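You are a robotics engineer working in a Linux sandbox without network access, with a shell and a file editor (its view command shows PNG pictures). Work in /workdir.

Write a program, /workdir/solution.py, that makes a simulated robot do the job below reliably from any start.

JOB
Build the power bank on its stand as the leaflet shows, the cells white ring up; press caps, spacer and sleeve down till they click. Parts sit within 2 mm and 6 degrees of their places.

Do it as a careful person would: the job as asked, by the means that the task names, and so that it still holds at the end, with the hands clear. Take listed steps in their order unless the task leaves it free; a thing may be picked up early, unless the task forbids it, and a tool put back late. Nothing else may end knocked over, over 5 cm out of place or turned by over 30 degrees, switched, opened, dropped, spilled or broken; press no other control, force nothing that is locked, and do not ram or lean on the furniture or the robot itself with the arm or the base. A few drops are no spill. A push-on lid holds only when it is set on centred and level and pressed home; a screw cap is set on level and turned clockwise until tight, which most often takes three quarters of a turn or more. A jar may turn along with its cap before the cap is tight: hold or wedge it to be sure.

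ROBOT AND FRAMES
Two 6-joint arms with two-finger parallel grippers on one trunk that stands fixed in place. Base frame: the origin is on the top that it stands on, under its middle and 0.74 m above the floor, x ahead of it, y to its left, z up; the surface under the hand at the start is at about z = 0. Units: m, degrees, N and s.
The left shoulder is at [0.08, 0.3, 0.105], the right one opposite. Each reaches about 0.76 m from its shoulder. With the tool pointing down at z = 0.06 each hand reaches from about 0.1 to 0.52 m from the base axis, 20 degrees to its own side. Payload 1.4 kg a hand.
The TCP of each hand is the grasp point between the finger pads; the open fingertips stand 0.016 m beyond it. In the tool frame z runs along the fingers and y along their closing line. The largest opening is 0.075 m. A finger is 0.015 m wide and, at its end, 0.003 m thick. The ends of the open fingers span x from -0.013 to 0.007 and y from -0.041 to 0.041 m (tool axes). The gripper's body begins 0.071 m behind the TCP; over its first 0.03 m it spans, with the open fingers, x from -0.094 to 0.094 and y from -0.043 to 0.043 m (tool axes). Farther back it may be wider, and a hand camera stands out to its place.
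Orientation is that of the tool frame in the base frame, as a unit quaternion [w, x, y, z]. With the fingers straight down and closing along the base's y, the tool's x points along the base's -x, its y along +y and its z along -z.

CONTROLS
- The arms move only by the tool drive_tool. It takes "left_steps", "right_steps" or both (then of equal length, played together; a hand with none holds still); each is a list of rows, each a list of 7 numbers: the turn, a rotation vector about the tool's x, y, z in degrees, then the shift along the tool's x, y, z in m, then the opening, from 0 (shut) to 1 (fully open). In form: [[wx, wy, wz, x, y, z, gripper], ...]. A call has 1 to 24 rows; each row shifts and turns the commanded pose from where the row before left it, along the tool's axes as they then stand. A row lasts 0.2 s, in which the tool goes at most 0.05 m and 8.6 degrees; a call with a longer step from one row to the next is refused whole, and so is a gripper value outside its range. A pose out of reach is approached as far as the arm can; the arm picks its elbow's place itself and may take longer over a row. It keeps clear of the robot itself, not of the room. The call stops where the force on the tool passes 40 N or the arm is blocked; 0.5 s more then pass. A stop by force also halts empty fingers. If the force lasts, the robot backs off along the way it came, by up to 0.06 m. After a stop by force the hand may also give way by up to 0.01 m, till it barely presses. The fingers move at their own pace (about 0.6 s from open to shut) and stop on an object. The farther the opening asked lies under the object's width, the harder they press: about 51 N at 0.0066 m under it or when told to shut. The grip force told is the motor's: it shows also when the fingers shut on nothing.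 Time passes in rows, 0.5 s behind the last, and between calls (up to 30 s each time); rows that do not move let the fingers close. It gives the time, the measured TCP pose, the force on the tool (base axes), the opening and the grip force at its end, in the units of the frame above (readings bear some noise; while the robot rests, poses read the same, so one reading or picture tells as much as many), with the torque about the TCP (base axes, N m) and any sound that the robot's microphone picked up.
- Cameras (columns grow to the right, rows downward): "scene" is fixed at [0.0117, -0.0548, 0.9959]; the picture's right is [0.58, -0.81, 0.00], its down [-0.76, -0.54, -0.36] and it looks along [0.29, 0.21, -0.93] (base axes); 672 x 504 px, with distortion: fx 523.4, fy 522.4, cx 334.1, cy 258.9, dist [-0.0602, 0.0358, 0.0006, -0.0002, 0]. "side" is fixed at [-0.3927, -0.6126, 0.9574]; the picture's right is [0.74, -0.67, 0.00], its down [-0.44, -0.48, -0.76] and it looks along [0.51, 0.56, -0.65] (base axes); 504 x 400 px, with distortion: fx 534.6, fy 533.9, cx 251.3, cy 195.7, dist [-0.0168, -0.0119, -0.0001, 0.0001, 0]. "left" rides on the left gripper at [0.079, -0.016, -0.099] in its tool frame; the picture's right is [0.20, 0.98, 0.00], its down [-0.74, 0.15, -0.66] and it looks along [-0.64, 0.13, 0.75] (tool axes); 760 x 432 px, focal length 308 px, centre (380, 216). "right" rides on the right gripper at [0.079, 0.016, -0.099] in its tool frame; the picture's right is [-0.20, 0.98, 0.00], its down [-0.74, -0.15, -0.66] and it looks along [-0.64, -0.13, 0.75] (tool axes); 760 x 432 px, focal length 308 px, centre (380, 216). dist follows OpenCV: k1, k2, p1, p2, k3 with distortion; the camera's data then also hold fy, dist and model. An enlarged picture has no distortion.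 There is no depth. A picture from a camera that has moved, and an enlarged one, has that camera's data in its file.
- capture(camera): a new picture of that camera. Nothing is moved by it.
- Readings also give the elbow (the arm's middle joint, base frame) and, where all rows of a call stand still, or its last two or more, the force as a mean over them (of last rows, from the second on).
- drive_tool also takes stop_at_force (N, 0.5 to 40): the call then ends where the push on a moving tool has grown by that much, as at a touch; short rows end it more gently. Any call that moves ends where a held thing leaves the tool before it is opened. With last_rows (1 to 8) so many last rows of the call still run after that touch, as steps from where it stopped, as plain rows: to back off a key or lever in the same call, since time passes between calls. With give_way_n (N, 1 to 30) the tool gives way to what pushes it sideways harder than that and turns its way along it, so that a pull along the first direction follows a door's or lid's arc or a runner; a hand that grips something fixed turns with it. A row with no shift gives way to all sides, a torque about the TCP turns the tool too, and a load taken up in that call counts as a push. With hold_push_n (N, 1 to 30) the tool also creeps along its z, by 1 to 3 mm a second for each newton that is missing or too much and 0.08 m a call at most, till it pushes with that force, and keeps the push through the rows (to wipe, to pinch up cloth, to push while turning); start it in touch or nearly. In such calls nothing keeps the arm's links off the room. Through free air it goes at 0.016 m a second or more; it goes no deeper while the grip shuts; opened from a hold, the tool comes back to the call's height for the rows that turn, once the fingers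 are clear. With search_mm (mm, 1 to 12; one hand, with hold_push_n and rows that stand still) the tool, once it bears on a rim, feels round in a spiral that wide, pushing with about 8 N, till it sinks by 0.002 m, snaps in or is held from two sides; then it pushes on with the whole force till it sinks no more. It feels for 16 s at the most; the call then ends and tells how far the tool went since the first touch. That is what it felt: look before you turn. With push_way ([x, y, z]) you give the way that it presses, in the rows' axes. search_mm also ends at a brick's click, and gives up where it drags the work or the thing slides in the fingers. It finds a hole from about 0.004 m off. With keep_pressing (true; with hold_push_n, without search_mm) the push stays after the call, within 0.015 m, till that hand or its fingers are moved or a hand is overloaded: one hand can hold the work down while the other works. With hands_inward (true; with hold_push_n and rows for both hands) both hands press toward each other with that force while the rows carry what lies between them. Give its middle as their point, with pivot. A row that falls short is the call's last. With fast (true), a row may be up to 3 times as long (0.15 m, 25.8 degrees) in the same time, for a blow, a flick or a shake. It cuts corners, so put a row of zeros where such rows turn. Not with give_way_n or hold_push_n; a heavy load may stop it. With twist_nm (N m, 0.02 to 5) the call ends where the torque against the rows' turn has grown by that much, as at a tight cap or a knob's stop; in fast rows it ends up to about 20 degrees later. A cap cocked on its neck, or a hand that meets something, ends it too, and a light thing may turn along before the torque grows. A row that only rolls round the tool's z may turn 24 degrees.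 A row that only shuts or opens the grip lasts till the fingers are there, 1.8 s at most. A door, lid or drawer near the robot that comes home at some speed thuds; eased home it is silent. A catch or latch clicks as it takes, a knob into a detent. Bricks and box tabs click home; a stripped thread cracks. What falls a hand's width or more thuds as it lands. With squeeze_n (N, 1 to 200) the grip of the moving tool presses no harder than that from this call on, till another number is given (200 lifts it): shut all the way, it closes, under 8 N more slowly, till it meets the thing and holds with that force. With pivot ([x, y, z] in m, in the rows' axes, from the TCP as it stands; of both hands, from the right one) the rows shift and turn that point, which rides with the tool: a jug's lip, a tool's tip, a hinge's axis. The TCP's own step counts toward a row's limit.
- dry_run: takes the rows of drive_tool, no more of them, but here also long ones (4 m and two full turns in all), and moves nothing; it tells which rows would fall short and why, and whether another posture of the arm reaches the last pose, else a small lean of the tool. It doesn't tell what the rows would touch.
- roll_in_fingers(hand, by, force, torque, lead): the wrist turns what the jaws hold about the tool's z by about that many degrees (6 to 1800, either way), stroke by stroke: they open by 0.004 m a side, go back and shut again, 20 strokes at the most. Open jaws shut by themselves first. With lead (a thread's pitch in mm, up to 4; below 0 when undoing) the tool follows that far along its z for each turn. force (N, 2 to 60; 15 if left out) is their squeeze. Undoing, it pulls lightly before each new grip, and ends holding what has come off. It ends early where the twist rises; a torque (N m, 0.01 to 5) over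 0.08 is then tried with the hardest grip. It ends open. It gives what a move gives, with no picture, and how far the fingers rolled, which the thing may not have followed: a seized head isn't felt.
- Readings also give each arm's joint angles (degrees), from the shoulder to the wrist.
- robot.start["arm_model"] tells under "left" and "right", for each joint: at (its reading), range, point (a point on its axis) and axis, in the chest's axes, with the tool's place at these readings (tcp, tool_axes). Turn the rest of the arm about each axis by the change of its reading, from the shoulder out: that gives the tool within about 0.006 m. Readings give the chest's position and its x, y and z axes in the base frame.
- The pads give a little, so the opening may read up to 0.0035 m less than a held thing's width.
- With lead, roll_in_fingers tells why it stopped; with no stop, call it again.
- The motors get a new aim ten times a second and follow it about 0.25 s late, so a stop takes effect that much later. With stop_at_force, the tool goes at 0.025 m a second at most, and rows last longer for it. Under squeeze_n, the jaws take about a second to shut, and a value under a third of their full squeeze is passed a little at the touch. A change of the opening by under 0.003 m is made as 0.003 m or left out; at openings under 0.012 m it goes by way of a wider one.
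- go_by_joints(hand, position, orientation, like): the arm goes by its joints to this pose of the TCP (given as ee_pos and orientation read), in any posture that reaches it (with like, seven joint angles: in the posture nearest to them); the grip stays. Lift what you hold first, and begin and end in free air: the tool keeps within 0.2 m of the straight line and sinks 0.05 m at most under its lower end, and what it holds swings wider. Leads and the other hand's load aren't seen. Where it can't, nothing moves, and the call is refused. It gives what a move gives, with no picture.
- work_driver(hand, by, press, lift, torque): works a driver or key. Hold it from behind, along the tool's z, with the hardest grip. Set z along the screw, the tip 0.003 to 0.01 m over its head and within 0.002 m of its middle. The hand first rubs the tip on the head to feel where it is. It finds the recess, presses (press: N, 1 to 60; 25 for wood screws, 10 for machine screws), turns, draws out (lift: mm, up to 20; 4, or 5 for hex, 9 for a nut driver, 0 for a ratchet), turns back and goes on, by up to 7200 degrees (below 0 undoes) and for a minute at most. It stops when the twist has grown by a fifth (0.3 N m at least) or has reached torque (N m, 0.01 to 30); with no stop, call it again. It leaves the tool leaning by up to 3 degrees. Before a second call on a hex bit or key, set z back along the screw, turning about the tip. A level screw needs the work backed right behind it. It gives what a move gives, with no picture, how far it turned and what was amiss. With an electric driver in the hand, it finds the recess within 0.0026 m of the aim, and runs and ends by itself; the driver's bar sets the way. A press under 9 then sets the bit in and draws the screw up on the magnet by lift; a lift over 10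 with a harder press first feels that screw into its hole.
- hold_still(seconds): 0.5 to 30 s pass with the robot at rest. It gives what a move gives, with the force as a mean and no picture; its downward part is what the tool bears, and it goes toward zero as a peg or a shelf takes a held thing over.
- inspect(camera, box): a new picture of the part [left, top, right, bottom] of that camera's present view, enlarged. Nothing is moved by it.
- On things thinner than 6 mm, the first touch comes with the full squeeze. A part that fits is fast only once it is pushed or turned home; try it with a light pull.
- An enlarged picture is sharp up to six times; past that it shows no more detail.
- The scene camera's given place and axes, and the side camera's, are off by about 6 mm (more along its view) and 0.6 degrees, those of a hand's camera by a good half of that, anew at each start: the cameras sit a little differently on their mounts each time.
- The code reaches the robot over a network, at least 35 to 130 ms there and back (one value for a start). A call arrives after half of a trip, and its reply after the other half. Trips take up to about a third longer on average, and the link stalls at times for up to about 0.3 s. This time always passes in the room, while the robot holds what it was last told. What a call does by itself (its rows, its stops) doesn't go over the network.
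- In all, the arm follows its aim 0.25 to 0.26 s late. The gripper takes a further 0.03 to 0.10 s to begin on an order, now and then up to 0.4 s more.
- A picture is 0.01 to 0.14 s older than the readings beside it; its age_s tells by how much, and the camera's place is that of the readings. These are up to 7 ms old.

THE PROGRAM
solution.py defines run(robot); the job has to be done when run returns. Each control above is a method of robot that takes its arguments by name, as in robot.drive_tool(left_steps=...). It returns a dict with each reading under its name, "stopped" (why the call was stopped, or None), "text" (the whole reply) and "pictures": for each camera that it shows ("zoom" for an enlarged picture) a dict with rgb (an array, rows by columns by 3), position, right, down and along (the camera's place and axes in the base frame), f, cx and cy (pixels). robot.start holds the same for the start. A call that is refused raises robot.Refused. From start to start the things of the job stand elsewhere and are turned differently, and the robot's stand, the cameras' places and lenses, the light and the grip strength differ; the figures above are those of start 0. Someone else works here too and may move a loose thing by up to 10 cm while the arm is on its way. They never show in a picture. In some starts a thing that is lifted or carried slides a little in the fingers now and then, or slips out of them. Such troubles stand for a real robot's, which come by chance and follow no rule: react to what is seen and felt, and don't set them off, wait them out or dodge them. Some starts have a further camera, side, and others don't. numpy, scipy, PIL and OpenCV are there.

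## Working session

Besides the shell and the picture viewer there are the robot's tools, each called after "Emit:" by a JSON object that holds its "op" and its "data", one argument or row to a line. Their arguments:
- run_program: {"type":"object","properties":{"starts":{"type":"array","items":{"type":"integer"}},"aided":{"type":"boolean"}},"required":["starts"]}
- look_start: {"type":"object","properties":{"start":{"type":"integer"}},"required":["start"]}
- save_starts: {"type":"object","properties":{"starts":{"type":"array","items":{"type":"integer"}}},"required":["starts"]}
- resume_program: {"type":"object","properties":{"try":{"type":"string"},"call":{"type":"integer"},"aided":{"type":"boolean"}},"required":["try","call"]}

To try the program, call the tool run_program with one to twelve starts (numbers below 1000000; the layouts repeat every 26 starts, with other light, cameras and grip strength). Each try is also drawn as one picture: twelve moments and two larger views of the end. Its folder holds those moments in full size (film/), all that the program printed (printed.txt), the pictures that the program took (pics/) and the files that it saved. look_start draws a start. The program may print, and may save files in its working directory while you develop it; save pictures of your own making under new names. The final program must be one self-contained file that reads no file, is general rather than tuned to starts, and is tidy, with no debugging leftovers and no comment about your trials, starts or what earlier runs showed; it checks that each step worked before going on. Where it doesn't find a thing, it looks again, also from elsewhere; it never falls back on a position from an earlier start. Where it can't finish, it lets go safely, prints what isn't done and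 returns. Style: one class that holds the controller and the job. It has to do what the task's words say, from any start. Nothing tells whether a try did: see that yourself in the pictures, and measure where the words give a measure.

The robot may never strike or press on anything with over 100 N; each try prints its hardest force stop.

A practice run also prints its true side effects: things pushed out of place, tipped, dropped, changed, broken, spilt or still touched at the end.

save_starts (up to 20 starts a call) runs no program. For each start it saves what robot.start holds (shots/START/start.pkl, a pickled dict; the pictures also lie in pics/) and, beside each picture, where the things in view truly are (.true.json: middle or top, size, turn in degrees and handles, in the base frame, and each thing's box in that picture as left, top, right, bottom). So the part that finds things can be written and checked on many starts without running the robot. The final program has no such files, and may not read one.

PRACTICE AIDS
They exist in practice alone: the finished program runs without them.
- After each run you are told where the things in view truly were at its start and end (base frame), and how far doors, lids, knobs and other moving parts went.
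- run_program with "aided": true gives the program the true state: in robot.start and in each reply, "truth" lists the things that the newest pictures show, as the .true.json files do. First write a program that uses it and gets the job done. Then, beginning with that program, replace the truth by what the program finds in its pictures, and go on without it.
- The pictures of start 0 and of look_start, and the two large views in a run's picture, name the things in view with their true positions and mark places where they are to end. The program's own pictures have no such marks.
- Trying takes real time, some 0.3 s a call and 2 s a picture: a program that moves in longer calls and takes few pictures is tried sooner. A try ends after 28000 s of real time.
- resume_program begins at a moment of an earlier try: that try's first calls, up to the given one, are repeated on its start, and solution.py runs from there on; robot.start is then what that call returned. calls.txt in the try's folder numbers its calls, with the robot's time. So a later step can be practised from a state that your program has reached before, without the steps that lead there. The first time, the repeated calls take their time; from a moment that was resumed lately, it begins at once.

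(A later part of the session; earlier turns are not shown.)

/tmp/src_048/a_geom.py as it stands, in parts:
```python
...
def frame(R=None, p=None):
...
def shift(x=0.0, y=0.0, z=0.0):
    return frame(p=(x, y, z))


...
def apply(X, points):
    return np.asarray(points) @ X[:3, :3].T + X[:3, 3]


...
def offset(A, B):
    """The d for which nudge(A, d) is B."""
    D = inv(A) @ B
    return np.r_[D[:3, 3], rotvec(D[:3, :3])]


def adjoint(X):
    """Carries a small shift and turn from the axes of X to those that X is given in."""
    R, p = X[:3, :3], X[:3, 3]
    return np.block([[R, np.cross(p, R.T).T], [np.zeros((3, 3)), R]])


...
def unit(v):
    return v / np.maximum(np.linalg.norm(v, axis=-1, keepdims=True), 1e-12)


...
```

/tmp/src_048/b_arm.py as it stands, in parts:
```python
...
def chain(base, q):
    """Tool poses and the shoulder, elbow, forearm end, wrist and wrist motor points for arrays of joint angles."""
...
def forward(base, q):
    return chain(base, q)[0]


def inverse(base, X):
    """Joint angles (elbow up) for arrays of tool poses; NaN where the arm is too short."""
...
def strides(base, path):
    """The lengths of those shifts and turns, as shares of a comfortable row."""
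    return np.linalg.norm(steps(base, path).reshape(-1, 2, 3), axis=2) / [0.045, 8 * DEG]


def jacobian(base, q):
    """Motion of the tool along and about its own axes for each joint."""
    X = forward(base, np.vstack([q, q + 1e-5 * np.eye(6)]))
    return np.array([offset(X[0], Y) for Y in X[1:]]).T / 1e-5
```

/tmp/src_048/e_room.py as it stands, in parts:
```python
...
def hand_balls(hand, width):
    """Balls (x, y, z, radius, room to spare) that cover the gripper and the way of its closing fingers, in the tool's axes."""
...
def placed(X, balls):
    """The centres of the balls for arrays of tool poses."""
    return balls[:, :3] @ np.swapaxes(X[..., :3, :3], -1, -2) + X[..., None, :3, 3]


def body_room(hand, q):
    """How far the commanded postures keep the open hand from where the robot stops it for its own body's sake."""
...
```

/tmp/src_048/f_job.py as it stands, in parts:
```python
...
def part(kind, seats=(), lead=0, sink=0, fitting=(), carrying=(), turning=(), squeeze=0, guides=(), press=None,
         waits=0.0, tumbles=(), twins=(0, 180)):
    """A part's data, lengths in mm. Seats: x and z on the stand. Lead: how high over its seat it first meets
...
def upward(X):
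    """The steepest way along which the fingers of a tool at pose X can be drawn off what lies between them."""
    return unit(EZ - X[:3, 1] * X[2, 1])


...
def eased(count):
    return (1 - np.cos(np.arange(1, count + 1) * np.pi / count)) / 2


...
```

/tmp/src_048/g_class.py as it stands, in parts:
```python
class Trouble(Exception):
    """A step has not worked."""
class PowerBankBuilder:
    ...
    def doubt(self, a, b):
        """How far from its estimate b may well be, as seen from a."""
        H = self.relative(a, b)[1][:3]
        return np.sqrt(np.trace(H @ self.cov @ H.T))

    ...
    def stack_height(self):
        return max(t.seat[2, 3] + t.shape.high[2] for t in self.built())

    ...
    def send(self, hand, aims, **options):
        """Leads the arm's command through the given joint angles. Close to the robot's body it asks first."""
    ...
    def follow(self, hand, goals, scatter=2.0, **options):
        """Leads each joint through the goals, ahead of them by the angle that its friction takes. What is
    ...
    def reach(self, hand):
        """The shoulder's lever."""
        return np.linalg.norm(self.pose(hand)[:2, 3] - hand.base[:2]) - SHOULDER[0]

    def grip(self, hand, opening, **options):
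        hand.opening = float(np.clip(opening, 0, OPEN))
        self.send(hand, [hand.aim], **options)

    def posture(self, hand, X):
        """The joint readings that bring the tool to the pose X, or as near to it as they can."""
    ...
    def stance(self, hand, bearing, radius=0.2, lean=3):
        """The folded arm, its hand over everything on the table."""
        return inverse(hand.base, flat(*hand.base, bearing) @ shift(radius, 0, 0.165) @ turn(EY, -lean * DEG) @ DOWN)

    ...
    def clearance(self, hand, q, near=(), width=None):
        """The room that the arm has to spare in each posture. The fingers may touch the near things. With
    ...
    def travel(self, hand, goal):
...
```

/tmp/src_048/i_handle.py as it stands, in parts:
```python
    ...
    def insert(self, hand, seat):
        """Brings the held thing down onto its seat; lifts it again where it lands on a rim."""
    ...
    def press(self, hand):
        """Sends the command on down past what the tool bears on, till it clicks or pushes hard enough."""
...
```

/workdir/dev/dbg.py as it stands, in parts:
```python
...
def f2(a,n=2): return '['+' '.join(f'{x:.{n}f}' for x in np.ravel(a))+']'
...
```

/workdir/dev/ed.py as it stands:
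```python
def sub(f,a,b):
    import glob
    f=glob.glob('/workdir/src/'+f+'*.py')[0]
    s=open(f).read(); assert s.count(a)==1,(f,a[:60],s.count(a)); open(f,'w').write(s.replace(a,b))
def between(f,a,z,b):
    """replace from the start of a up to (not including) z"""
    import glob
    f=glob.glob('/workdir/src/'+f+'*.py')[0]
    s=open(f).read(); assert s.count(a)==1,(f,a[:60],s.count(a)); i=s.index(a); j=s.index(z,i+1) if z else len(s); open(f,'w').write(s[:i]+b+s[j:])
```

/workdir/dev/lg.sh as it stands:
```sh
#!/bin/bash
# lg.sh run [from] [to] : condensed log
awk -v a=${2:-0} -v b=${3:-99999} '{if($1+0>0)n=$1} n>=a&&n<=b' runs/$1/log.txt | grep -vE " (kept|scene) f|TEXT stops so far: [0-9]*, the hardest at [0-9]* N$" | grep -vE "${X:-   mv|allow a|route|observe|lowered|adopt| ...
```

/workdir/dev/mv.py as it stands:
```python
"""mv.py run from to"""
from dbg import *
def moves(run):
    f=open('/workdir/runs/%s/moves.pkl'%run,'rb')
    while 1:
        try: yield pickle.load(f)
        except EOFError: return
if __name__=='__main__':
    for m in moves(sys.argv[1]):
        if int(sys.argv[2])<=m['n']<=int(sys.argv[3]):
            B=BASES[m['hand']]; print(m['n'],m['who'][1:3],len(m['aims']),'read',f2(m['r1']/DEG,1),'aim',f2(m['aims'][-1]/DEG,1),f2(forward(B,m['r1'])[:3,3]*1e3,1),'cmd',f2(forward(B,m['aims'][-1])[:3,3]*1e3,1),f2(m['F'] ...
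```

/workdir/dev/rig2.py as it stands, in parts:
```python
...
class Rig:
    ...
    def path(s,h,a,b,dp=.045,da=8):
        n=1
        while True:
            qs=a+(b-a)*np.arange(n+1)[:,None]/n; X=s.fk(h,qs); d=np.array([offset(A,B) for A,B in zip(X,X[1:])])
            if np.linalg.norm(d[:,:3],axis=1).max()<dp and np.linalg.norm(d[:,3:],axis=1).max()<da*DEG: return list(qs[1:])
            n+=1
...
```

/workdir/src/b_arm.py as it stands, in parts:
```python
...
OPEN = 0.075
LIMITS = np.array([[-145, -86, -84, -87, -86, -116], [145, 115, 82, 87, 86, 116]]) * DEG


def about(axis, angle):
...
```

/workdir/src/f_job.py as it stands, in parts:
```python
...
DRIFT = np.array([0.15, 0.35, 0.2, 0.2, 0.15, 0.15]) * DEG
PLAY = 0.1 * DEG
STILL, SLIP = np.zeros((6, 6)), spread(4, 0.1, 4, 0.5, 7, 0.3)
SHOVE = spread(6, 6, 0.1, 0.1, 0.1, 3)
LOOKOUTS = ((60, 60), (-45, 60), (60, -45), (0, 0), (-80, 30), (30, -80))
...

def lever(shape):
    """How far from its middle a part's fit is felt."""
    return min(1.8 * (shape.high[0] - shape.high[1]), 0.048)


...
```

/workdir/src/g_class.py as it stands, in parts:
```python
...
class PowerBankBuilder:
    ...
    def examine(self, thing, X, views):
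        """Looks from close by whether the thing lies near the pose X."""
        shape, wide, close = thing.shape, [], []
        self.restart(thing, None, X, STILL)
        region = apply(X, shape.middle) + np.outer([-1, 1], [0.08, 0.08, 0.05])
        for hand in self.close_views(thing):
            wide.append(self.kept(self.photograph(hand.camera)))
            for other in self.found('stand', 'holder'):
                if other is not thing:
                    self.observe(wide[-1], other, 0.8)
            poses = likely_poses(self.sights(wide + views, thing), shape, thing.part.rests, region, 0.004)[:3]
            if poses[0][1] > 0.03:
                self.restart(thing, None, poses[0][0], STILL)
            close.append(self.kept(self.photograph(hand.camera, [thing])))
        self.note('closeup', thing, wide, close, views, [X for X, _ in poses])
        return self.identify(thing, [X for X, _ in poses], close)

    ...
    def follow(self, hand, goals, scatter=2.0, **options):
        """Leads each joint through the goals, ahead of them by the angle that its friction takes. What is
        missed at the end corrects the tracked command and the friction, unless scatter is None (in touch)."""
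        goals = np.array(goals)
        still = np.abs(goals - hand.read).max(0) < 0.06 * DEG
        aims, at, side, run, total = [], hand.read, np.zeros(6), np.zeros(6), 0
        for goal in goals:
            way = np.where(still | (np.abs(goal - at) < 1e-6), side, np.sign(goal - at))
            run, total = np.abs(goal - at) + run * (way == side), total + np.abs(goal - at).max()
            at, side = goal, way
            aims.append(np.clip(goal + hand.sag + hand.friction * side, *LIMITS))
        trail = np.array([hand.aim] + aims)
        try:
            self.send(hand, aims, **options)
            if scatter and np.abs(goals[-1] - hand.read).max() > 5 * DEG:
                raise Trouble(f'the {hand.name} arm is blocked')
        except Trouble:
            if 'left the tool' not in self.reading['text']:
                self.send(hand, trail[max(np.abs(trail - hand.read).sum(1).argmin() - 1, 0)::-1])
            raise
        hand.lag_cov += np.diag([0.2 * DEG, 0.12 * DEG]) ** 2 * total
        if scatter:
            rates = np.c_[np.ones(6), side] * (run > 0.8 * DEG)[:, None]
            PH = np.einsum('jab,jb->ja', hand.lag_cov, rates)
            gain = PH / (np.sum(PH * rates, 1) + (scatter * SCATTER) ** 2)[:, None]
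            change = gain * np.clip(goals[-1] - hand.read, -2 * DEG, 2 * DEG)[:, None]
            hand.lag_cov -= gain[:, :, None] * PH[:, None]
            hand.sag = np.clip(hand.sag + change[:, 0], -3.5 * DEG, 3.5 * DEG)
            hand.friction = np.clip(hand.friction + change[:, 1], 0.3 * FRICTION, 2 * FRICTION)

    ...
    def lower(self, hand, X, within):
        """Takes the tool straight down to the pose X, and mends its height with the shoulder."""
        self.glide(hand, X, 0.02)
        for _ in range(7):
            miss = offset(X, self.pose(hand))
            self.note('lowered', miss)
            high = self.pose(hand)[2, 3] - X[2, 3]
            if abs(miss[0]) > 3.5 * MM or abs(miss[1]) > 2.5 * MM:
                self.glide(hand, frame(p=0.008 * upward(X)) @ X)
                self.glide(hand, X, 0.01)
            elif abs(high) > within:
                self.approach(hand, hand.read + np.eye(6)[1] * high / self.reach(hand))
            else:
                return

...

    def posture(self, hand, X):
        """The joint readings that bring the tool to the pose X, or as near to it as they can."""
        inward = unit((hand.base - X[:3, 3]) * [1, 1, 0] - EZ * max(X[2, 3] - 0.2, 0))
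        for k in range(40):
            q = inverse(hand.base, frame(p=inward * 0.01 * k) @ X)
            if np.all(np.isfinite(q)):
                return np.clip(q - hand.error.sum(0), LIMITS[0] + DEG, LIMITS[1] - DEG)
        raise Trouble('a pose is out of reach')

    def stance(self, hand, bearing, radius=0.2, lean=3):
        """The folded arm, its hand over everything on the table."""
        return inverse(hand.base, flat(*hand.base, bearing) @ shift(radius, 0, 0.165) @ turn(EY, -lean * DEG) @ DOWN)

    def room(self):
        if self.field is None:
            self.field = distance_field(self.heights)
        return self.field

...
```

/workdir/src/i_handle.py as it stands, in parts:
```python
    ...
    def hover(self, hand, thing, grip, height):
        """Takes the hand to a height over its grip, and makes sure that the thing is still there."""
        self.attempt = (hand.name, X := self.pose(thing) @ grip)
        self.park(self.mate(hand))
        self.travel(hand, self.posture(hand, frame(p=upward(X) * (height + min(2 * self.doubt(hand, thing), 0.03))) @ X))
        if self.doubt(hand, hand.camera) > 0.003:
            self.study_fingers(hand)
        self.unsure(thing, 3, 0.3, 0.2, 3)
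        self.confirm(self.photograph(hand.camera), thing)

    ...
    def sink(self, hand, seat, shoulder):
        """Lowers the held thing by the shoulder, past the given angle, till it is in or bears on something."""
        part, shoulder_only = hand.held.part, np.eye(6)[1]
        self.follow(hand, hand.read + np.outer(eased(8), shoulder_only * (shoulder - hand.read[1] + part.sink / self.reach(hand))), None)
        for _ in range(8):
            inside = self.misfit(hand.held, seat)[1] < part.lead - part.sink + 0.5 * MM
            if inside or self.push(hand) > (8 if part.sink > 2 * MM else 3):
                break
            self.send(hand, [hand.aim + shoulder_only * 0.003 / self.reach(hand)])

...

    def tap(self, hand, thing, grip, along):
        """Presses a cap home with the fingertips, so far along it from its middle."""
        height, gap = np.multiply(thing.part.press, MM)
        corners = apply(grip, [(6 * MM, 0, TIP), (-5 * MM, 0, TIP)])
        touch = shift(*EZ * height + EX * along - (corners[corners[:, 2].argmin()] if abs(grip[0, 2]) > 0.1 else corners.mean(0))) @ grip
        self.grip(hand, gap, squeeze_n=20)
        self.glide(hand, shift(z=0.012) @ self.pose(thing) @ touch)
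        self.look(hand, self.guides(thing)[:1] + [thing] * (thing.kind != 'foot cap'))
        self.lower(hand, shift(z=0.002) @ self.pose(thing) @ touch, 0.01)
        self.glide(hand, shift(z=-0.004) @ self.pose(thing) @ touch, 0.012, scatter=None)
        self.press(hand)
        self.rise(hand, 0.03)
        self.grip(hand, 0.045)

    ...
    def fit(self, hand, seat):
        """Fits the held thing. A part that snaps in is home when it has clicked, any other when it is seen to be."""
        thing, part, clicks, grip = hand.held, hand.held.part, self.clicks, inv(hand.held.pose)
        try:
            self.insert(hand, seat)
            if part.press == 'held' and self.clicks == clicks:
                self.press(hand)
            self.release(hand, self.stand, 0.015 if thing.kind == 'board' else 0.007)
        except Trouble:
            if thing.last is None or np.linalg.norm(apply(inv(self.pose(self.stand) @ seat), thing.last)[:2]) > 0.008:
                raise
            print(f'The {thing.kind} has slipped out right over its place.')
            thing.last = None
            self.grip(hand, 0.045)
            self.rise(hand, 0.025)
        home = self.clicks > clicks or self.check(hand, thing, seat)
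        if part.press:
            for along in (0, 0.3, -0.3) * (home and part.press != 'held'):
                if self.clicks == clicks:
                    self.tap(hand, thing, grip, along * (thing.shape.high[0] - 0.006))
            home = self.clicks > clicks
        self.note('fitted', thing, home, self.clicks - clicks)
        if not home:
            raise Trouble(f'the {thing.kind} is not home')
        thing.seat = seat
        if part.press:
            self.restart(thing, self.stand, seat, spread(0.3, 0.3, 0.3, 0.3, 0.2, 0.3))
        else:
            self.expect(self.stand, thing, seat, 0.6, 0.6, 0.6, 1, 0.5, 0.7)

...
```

View /workdir/v/a.png

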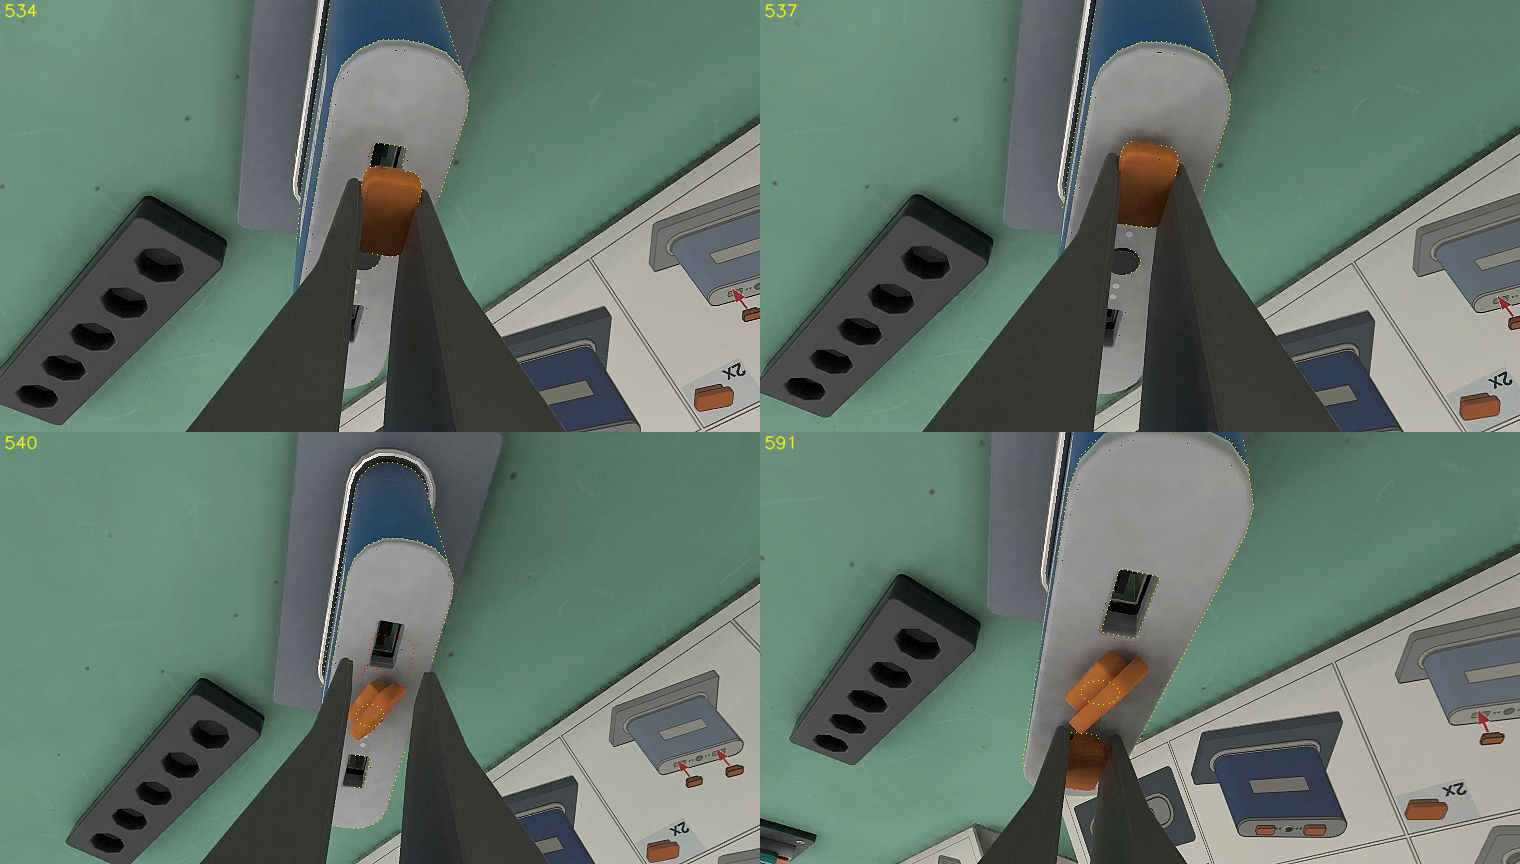

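```bash
cd /workdir; grep -B12 -A3 "passed its limit" runs/048_start54/log.txt | grep -v observe | cut -c1-170 | head -14; echo; n=$(grep "would meet the robot" runs/048_start44/log.txt | grep TROUBLE | awk '{print $1}'); X="allow a|adopt|fingers|every row|observe" W=210 dev/lg.sh 048_start44 $((n-6)) $((n+2)); X="allow a|adopt|fingers|every row|observe|   mv|route" W=150 dev/lg.sh 048_start44 396 $((n+45)) | grep -E "HOOK|turning|PLAN"; echo; X="allow a|adopt|fingers|every row" W=170 dev/lg.sh 048_start60 335 395 | grep -vE "route|SNAP" | head -60
```

```text
408 misfit sleeve [0.0 -0.9 63.0 -2.4 0.7 0.2] F [-1.3]
410    mv l 25 t740 d [0.2 -0.4 15.8 -17.8 -0.3 0.4] miss [0.01 -0.10 -1.78 2.59 -0.05 0.19] F [-0.8 -1.5 11.1]
411 press 4.12 13.90 62.92
412 press 8.24 16.90 62.46
413 press 12.35 19.80 62.45
414 press 16.47 22.90 62.45
415 press 20.59 24.80 60.31
416 press 24.71 25.90 56.92
417 press 28.83 24.60 53.96
418 press 32.95 25.10 49.36
   TEXT heard: snap | stopped in row 2 (left hand): the force on the tool passed its limit at 54 N (the readings are from after the stop); the commanded pose is now the m
421    mv l 13 t753 d [-0.1 -3.2 -16.2 19.4 0.0 -0.1] miss [0.07 0.14 0.52 -0.54 0.10 0.17] F [-0.1 -0.4 -1.2]
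421 fitted sleeve True 1
   TRUE sleeve [0.0 0.0 62.0] [0.019, 0.105] yaw -1.0 tilt 0

414 route left 0.0 [-68 -38 52 60 -8 13 60 -8 13]
417    mv l 54 t700 d [128.5 21.0 -59.3 91.2 17.9 -106.4] miss [1.20 0.48 -0.34 0.86 -0.50 0.70] F [-0.2 -1.1 -0.4]
418 label [np.float64(0.86), np.float64(0.7)]
418 HOOK 0 1 1 20 2.53 32.54
418 route right 0.0 [-60 -10 14 -11 -17 57 -11 -17 57]
   TEXT right hand would fall short: row 13, 14, 15, 16, 17 (row 13: the arm would meet the robot's body; short by 0.016 m and 4.0 degrees; no clear posture reaches the last pose from here; it does with the too
420    mv r 18 t701 d [49.3 -7.0 43.0 -18.6 56.4 -13.9] miss [-49.29 7.01 -42.95 18.63 -56.45 13.91] F [-0.8 0.5 -0.8]
420 TROUBLE the right arm would meet the robot
396 HOOK 1 0 1 20 18.80 929.51
406 turning [170 -37 15] 7.65
418 HOOK 0 1 1 20 2.53 32.54
433 HOOK 0 1 1 32 5.40 14.53
456 PLAN sleeve [144 -19 0] tilt 0 left w29 skew [0 0] tip [0 0 34] lean 10 roll -0 cost 0.4 seat 0/-1

335 label [np.float64(0.85), np.float64(0.68)]
335 HOOK 0 1 2 33 97.47 674.33
336    mv r 13 t571 d [51.9 41.9 -9.4 2.6 10.8 79.2] miss [-0.10 0.23 -0.34 0.50 0.03 -0.23] F [-2.1 -0.3 -0.2]
337 observe sleeve right f307 OK m0.86 s0.85 [-0.1 4.8 -1.7 1.1 0.6 -0.8]
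337 observe sleeve right f307 OK m0.86 s0.85 [-0.1 4.8 -1.6 1.1 0.6 -0.8]
338    mv r 8 t574 d [0.2 -2.9 11.2 -0.5 -0.7 0.3] miss [-0.07 -0.56 -0.91 -0.70 0.12 0.17] F [3.4 0.2 1.6]
339 observe sleeve right f579 OK m0.90 s0.66 [-0.6 0.7 -0.3 -0.0 0.1 -0.2]
340    mv r 13 t577 d [0.1 0.4 0.9 0.7 -0.3 -0.1] miss [-0.58 -0.55 -0.48 -0.30 -0.12 0.41] F [2.5 -3.0 3.7]
341    mv r 13 t580 d [0.6 0.5 0.5 0.3 0.1 -0.4] miss [-0.28 -0.35 -0.78 -0.10 -0.13 0.21] F [2.3 -3.4 4.6]
342    mv r 13 t583 d [0.3 0.4 0.8 0.1 0.1 -0.2] miss [-0.38 -0.45 -0.68 -0.30 0.17 -0.09] F [3.3 -3.5 5.0]
343    mv r 24 t589 d [-0.1 -1.3 9.8 0.3 -0.5 -0.3] miss [-0.97 -1.39 -0.10 0.20 1.25 -0.44] F [6.2 -2.7 4.7]
343 hooked [0.28 16.21 -7.45 -5.96 1.49 -0.87]
344    mv r 16 t592 d [0.1 -10.4 5.9 -0.2 -1.9 -0.1] miss [-0.04 1.34 0.85 -0.70 -0.14 -0.09] F [1.5 0.8 -1.1]
345 width sleeve 0.00
346    mv r 5 t596 d [-0.0 -2.3 -2.1 -0.3 -0.0 0.0] miss [0.10 1.34 -0.17 0.20 -0.10 0.00] F [-0.6 0.3 -1.0]
347 observe sleeve right f307 NO m0.01 s0.50 [-0.0 -0.0 0.0 0.0 -0.1 -0.0]
347 observe sleeve right f307 NO m0.08 s0.52 [13.9 4.8 23.9 -10.4 -19.7 1.3]
348 LOST sleeve [232 -273 9]
348 TROUBLE the sleeve was not caught
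349    mv r 13 t600 d [-50.7 -25.0 -15.1 -3.7 -8.8 -78.6] miss [0.10 0.68 0.06 0.06 -0.00 0.40] F [0.6 0.1 -0.2]
361 rough sleeve [172 -263 26]
362    mv l 23 t609 d [-79.2 47.7 -45.6 -29.1 -4.6 -1.3] miss [0.19 1.22 -2.38 1.09 -0.28 -0.73] F [-0.7 3.7 -0.7]
365    mv l 6 t612 d [3.7 4.3 -5.3 3.2 -11.5 21.9] miss [0.15 -0.17 -0.14 -0.31 0.44 -0.13] F [-1.3 4.9 -1.6]
   TRUTH sleeve [158 -277 15] z [0.0, 0.029] yaw 93.0 tilt 90 | est [173 -268 17] yaw -90 tilt 90
367 identify sleeve 89:211/79 90:668/96 94:0/30 85:335/96 96:0/23 83:333/96 0r:0/12 90r:438/79 90r:739/96 90:670/96 89:211/79 90:670/96 89:215/79
367 IDENT True
   TRUTH sleeve [158 -277 15] z [0.0, 0.029] yaw 93.0 tilt 90 | est [173 -268 15] yaw 95 tilt 90
368    mv l 23 t627 d [75.1 -52.1 52.9 24.5 16.1 -19.5] miss [-0.60 -0.82 0.36 0.06 0.10 0.20] F [1.7 -0.4 1.5]
369 label [np.float64(0.85), np.float64(0.69)]
369 HOOK 0 0 0 27 9.08 685.25
370    mv l 24 t633 d [-53.2 76.6 -63.6 -49.6 -69.2 -25.3] miss [0.10 -0.61 0.61 -1.99 0.46 -0.43] F [-3.0 4.5 -0.1]
371 observe sleeve left f307 OK m0.80 s0.28 [-0.8 0.9 -4.9 -0.2 -0.3 0.0]
371 observe sleeve left f307 OK m0.79 s0.28 [-1.8 0.5 -5.1 -0.4 -0.4 0.1]
372    mv l 8 t635 d [-4.1 -7.4 20.4 -16.6 2.2 -5.7] miss [-0.00 1.86 -0.88 0.51 0.12 0.16] F [3.4 -3.3 -1.3]
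373 observe sleeve left f593 NO m0.53 s0.65 [-1.4 1.1 0.5 -0.1 0.2 -0.0]
374 observe sleeve left f593 OK m0.64 s0.64 [0.8 1.0 0.7 -0.0 0.1 -0.1]
374 observe sleeve left f593 OK m0.60 s0.64 [0.8 1.0 0.7 -0.1 0.0 -0.1]
375    mv l 14 t639 d [0.1 -2.2 1.4 -0.8 -0.2 -0.2] miss [0.26 0.01 -0.18 -0.02 -0.32 0.28] F [-0.7 1.8 1.6]
376    mv l 15 t643 d [-3.1 -2.5 9.7 -10.6 2.4 -4.4] miss [0.15 0.58 -0.38 -0.52 0.07 -0.41] F [3.1 -2.6 -1.8]
376 hooked [-1.56 3.25 0.41 -0.02 -0.30 -0.19]
377    mv l 16 t647 d [-2.2 -6.0 3.4 0.7 1.5 -2.2] miss [0.14 1.02 -0.59 0.74 0.17 0.73] F [2.4 -3.6 -0.5]
378 width sleeve 0.90
379    mv l 5 t650 d [0.0 -1.7 -1.7 3.4 0.0 -0.0] miss [0.00 1.28 0.51 -0.38 0.20 0.30] F [-0.1 -0.5 -2.7]
380 observe sleeve left f307 OK m0.90 s0.61 [-1.9 0.2 -0.2 -0.0 0.3 -0.2]
380 observe sleeve left f307 OK m0.90 s0.61 [-2.0 0.2 -0.2 0.0 0.3 -0.3]
381 observe sleeve left f307 OK m0.90 s0.61 [-0.2 -0.0 -0.0 0.0 0.0 -0.1]
382    mv l 19 t656 d [1.6 -51.7 44.0 31.2 20.7 85.1] miss [-0.24 -0.75 0.52 -0.22 0.36 -0.67] F [0.8 -2.8 0.1]
383 observe sleeve left f482 OK m0.88 s0.61 [1.3 -0.0 -0.2 -0.1 -0.5 0.1]
383 observe sleeve left f482 OK m0.88 s0.61 [1.3 -0.0 -0.2 -0.1 -0.5 0.1]
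384    mv l 6 t658 d [0.4 1.6 2.8 -4.2 -0.9 0.7] miss [-0.21 0.59 0.01 0.77 0.50 -0.05] F [-0.5 0.1 0.4]
385    mv l 6 t660 d [0.2 0.3 2.2 -3.9 -0.5 0.1] miss [-0.01 0.00 -0.49 0.76 -0.40 -0.05] F [-0.1 0.9 4.8]
387    mv l 8 t663 d [0.0 -2.3 -7.8 10.2 -0.0 0.0] miss [-0.02 -0.69 0.42 -0.46 0.01 -0.03] F [-0.6 -0.1 -0.7]
388 observe sleeve left f307 OK m0.87 s0.63 [-1.5 -0.7 -1.9 0.7 -0.1 -0.0]
388 PLAN sleeve [169 -52 0] tilt 0 left w29 skew [0 0] tip [0 0 34] lean 10 roll -0 cost 0.9 seat 0/-1
389    mv l 12 t667 d [-13.8 23.5 -35.6 33.1 30.9 -4.9] miss [-0.05 0.26 -0.38 0.19 -0.79 0.69] F [-0.1 2.8 -0.9]
390 observe sleeve left f307 OK m1.00 s0.88 [0.3 -0.8 0.0 -0.0 -0.4 -0.4]
391    mv l 2 t668 d [0.1 -0.7 2.6 -2.1 0.5 -0.3] miss [0.31 0.59 -0.47 0.49 -0.14 0.19] F [1.0 -3.0 0.2]
392 observe sleeve left f481 OK m0.98 s0.91 [-2.6 0.6 0.1 -0.2 -0.1 0.4]
393    mv l 18 t672 d [0.1 0.6 13.7 -14.8 0.1 -0.2] miss [0.13 0.31 -0.34 0.04 0.00 -0.01] F [0.3 -0.1 0.6]
393 lowered [0.32 1.32 0.49 0.04 0.08 -0.18]
```

```bash
cd /workdir; cat dev/idt.py; ls runs/04[568]*/state_close* | wc -l
```

```text
from mock import *
paths=sys.argv[1:] or sorted(glob.glob('runs/*/state_close*.pkl'))
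for path in paths:
    b=Dev.load(None,path); k,poses,u=b.extra; t=b.things[k]; close=b.views[2:4]; N=[]
    b.note=lambda w,*a:N.append(a[1]) if w=='identify' else None
    ok=PowerBankBuilder.identify(b,t,poses,close); X=b.pose(t); z=apply(X,t.shape.corners)[:,2]
    o=sorted(N[0].split(),key=lambda s:-int(s.split(':')[1].split('/')[0])); seen=[]; o=[s for s in o if (c:=round(int(s.split(':')[0].strip('r'))/45)) not in seen and not seen.append(c)]
    print(path.split('/')[1][-6:],path.split('close')[1][:-4],t.kind.ljust(9),'true',u and (u.get('tilt'),[round(x*1e3) for x in u['foot_top_z']]),ok,'%.0f [%.0f %.0f]'%(tilt_of(X)/DEG,z.min()*1e3,z.max()*1e3),*(N if len(paths)<3 else o[:3]),flush=True)
57
```

```bash
cd /workdir; grep "would fall short" runs/048_start44/log.txt | cut -c1-330; cat > /tmp/a.py <<'E'
import sys; sys.path.insert(0,'/workdir/dev')
from mv import *
m=[m for m in moves('048_start44') if 419<=m['n']<=420][0]
hand=Record(base=BASES['right'])
for k,q in enumerate(m['aims']):
    if k<9: continue
    balls=hand_balls(hand,OPEN); X,J=chain(hand.base,q); p=placed(X,balls)
    print(k,f2(q/DEG,0),f2(X[:3,3]*1e3,0),'%.1f'%(body_room(hand,q)*1e3),'cam',f2(p[-7]*1e3,0))
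E
python3 /tmp/a.py; grep -h "would fall short" runs/04[68]*/log.txt | wc -l
```

```text
   TEXT right hand would fall short: row 13, 14, 15, 16, 17 (row 13: the arm would meet the robot's body; short by 0.016 m and 4.0 degrees; no clear posture reaches the last pose from here; it does with the tool turned by [-15.0, 1.0, 0.0] degrees about the base axes)
9 [-31 -15 41 70 33 -8] [217 -297 96] -2.0 cam [130 -302 190]
10 [-27 -16 44 69 37 -9] [212 -271 91] -8.8 cam [124 -290 181]
11 [-23 -16 48 67 42 -10] [205 -248 87] -14.6 cam [116 -281 173]
12 [-20 -17 51 66 46 -11] [196 -228 85] -19.1 cam [109 -272 166]
13 [-17 -17 54 65 49 -12] [187 -213 83] -22.0 cam [101 -266 161]
14 [-14 -18 56 64 52 -13] [178 -201 82] -23.5 cam [94 -261 156]
15 [-12 -18 57 63 54 -13] [172 -193 81] -24.0 cam [89 -258 153]
16 [-11 -18 58 63 56 -14] [167 -188 81] -24.1 cam [85 -256 151]
17 [-11 -18 59 62 56 -14] [166 -186 81] -24.1 cam [84 -256 150]
9
```

```bash
cd /workdir; grep -nE "\* \(?[a-z_.]+ (and|or) |\] \* \(|\) \* \(.*(<|>|==)" src/*.py | cut -c1-170; python3 - <<'E'
import sys; sys.path.insert(0,'dev')
from ed import *
sub('i',"""        if part.press:
            for along in (0, 0.3, -0.3) * (home and part.press != 'held'):
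                if self.clicks == clicks:
                    self.tap(hand, thing, grip, along * (thing.shape.high[0] - 0.006))
            home = self.clicks > clicks
""","""        if part.press:
            for along in (0, 0.3, -0.3):
                if home and part.press != 'held' and self.clicks == clicks:
                    self.tap(hand, thing, grip, along * (thing.shape.high[0] - 0.006))
            home = self.clicks > clicks
""")
sub('i',"""            if part.press == 'held' and self.clicks == clicks:
                self.press(hand)
""","""            if part.press == 'held' and self.clicks == clicks:
                self.press(hand)
            if part.press and self.clicks == clicks:
                self.relax(hand)
""")
sub('i',"""    def tap(self, hand, thing, grip, along):
        \"\"\"Presses a cap home with the fingertips, so far along it from its middle.\"\"\"
        height, gap = np.multiply(thing.part.press, MM)
        corners = apply(grip, [(6 * MM, 0, TIP), (-5 * MM, 0, TIP)])
        touch = shift(*EZ * height + EX * along - (corners[corners[:, 2].argmin()] if abs(grip[0, 2]) > 0.1 else corners.mean(0))) @ grip
""","""    def relax(self, hand):
        \"\"\"Takes the load off a held part, since a loaded catch would throw it out as the fingers open.\"\"\"
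        self.send(hand, [hand.read + hand.sag - 0.8 * hand.friction * SHOULDER_ONLY] * 2)

    def tap(self, hand, thing, grip, along):
        \"\"\"Presses a cap home with the fingertips, so far along it from its middle.\"\"\"
        height, gap = np.multiply(thing.part.press, MM)
        touch = shift(along, 0, height) @ touching(grip)
""")
sub('f',"""def lever(shape):""","""def touching(X):
    \"\"\"The tool pose X, shifted till the lowest part of its closed fingertips is at the origin.\"\"\"
    corners = apply(X, [(6 * MM, 0, TIP), (-5 * MM, 0, TIP)])
    return frame(p=-corners[corners[:, 2] < corners[:, 2].min() + MM].mean(0)) @ X


def lever(shape):""")
sub('f',"""PLAY = 0.1 * DEG
""","""PLAY = 0.1 * DEG
SHOULDER_ONLY = np.eye(6)[1]
""")
sub('g',"hand.read + np.eye(6)[1] * high / self.reach(hand)","hand.read + SHOULDER_ONLY * high / self.reach(hand)")
sub('i',"""        part, shoulder_only = hand.held.part, np.eye(6)[1]
        self.follow(hand, hand.read + np.outer(eased(8), shoulder_only * (shoulder - hand.read[1] + part.sink / self.reach(hand))), None)
""","""        part = hand.held.part
        way = shoulder - hand.read[1] + part.sink / self.reach(hand)
        self.follow(hand, hand.read + np.outer(eased(8), SHOULDER_ONLY * way), None)
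""")
sub('i',"hand.aim + shoulder_only * 0.003","hand.aim + SHOULDER_ONLY * 0.003")
sub('g',"""            if scatter and np.abs(goals[-1] - hand.read).max() > 5 * DEG:
""","""            if scatter and strides(hand.base, [hand.read, goals[-1]]).max() > 0.7:
""")
sub('g',"""        region = apply(X, shape.middle) + np.outer([-1, 1], [0.08, 0.08, 0.05])
""","""        region = np.c_[apply(X, shape.middle)[:2] + [[-0.08], [0.08]], [0, 0.03 + self.stack_height()]]
""")
between('g',"    def posture(self, hand, X):","    def stance(",'''    def posture(self, hand, X):
        """The joint readings that bring the tool to the pose X, or as near to it as they can. Where a joint
        is at its limit, the place of the fingertips counts for more than their direction."""
        inward = unit((hand.base - X[:3, 3]) * [1, 1, 0] - EZ * max(X[2, 3] - 0.2, 0))
        while np.isnan(q := inverse(hand.base, X)).any():
            X = frame(p=0.01 * inward) @ X
            if inward @ (hand.base - X[:3, 3]) < 0:
                raise Trouble('a pose is out of reach')
        error, weights = hand.error.sum(0), np.diag([1, 1, 1, 0.03, 0.03, 0.03]) @ adjoint(shift(z=-TIP))
        low, high = np.maximum(LIMITS[0] + DEG + error, np.minimum(q, STRETCHED)), LIMITS[1] - DEG + error
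        for _ in range(0 if np.all(q == q.clip(low, high)) else 4):
            q = q.clip(low, high)
            A = weights @ jacobian(hand.base, q) * ((q > low) & (q < high))
            q = q + np.linalg.solve(A.T @ A + 1e-4 * np.eye(6), A.T @ weights @ offset(forward(hand.base, q), X))
        return q.clip(low, high) - error

''')
sub('b',"""LIMITS = np.array([[-145, -86, -84, -87, -86, -116], [145, 115, 82, 87, 86, 116]]) * DEG
""","""LIMITS = np.array([[-145, -86, -84, -87, -86, -116], [145, 115, 82, 87, 86, 116]]) * DEG
STRETCHED = np.array([-180, -180, -58, -180, -180, -180]) * DEG
""")
sub('i',"""        self.travel(hand, self.posture(hand, frame(p=upward(X) * (height + min(2 * self.doubt(hand, thing), 0.03))) @ X))
""","""        heights = height + min(2 * self.doubt(hand, thing), 0.03), height
        q = np.array([self.posture(hand, frame(p=way * h) @ X) for h in heights for way in (upward(X), EZ)])
        self.travel(hand, q[np.minimum(self.clearance(hand, q), 0.004).argmax()])
""")
E
sed -n '/def plan/,/def relays/p' src/h_plan.py | head -5
```

```text
src/d_vision.py:85:        found.append(np.c_[points[a[k]] * (1 - t) + points[b[k]] * t, sense * unit(along[k])[:, ::-1] * [1, -1],
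src/d_vision.py:291:    spots = np.rint((eye[:2, 3] + way[:, :2] * (heights[0] - eye[2, 3]) / way[:, 2:]) / pitch)
src/g_class.py:375:                    option.score += fit.count * max(2 * fit.match - 1, 0) * (1.2 if X[2, 2] > 0.7 else 1) * (1.1 if tilt == 1 else 1)
src/g_class.py:538:            rates = np.c_[np.ones(6), side] * (run > 0.8 * DEG)[:, None]
src/h_plan.py:45:            ahead = -seat[0, 0] * (filled - seat[0, 3]) > 0
src/h_plan.py:46:            behind = -seat[0, 0] * (free[:, 0, 3] - seat[0, 3]) < 0
src/h_plan.py:47:            costs[:, k] += (3 * ahead.any() + behind.sum()) * (part.kind == 'cell')
src/i_handle.py:353:        self.look(hand, self.guides(thing)[:1] + [thing] * (thing.kind != 'foot cap'))
src/i_handle.py:392:            for along in (0, 0.3, -0.3) * (home and part.press != 'held'):
    def plan(self, thing, reluctance=0):
        """How to pick a thing up, all that follows counted in: hand, turn of its axes, grip, the skew of the
        fingers, and the seat if it can go straight there. The reluctance is an extra cost of any detour."""
        part, turns = thing.part, symmetries(thing.kind, self.pose(thing))
        seats, sets = self.seat_costs(thing)
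```

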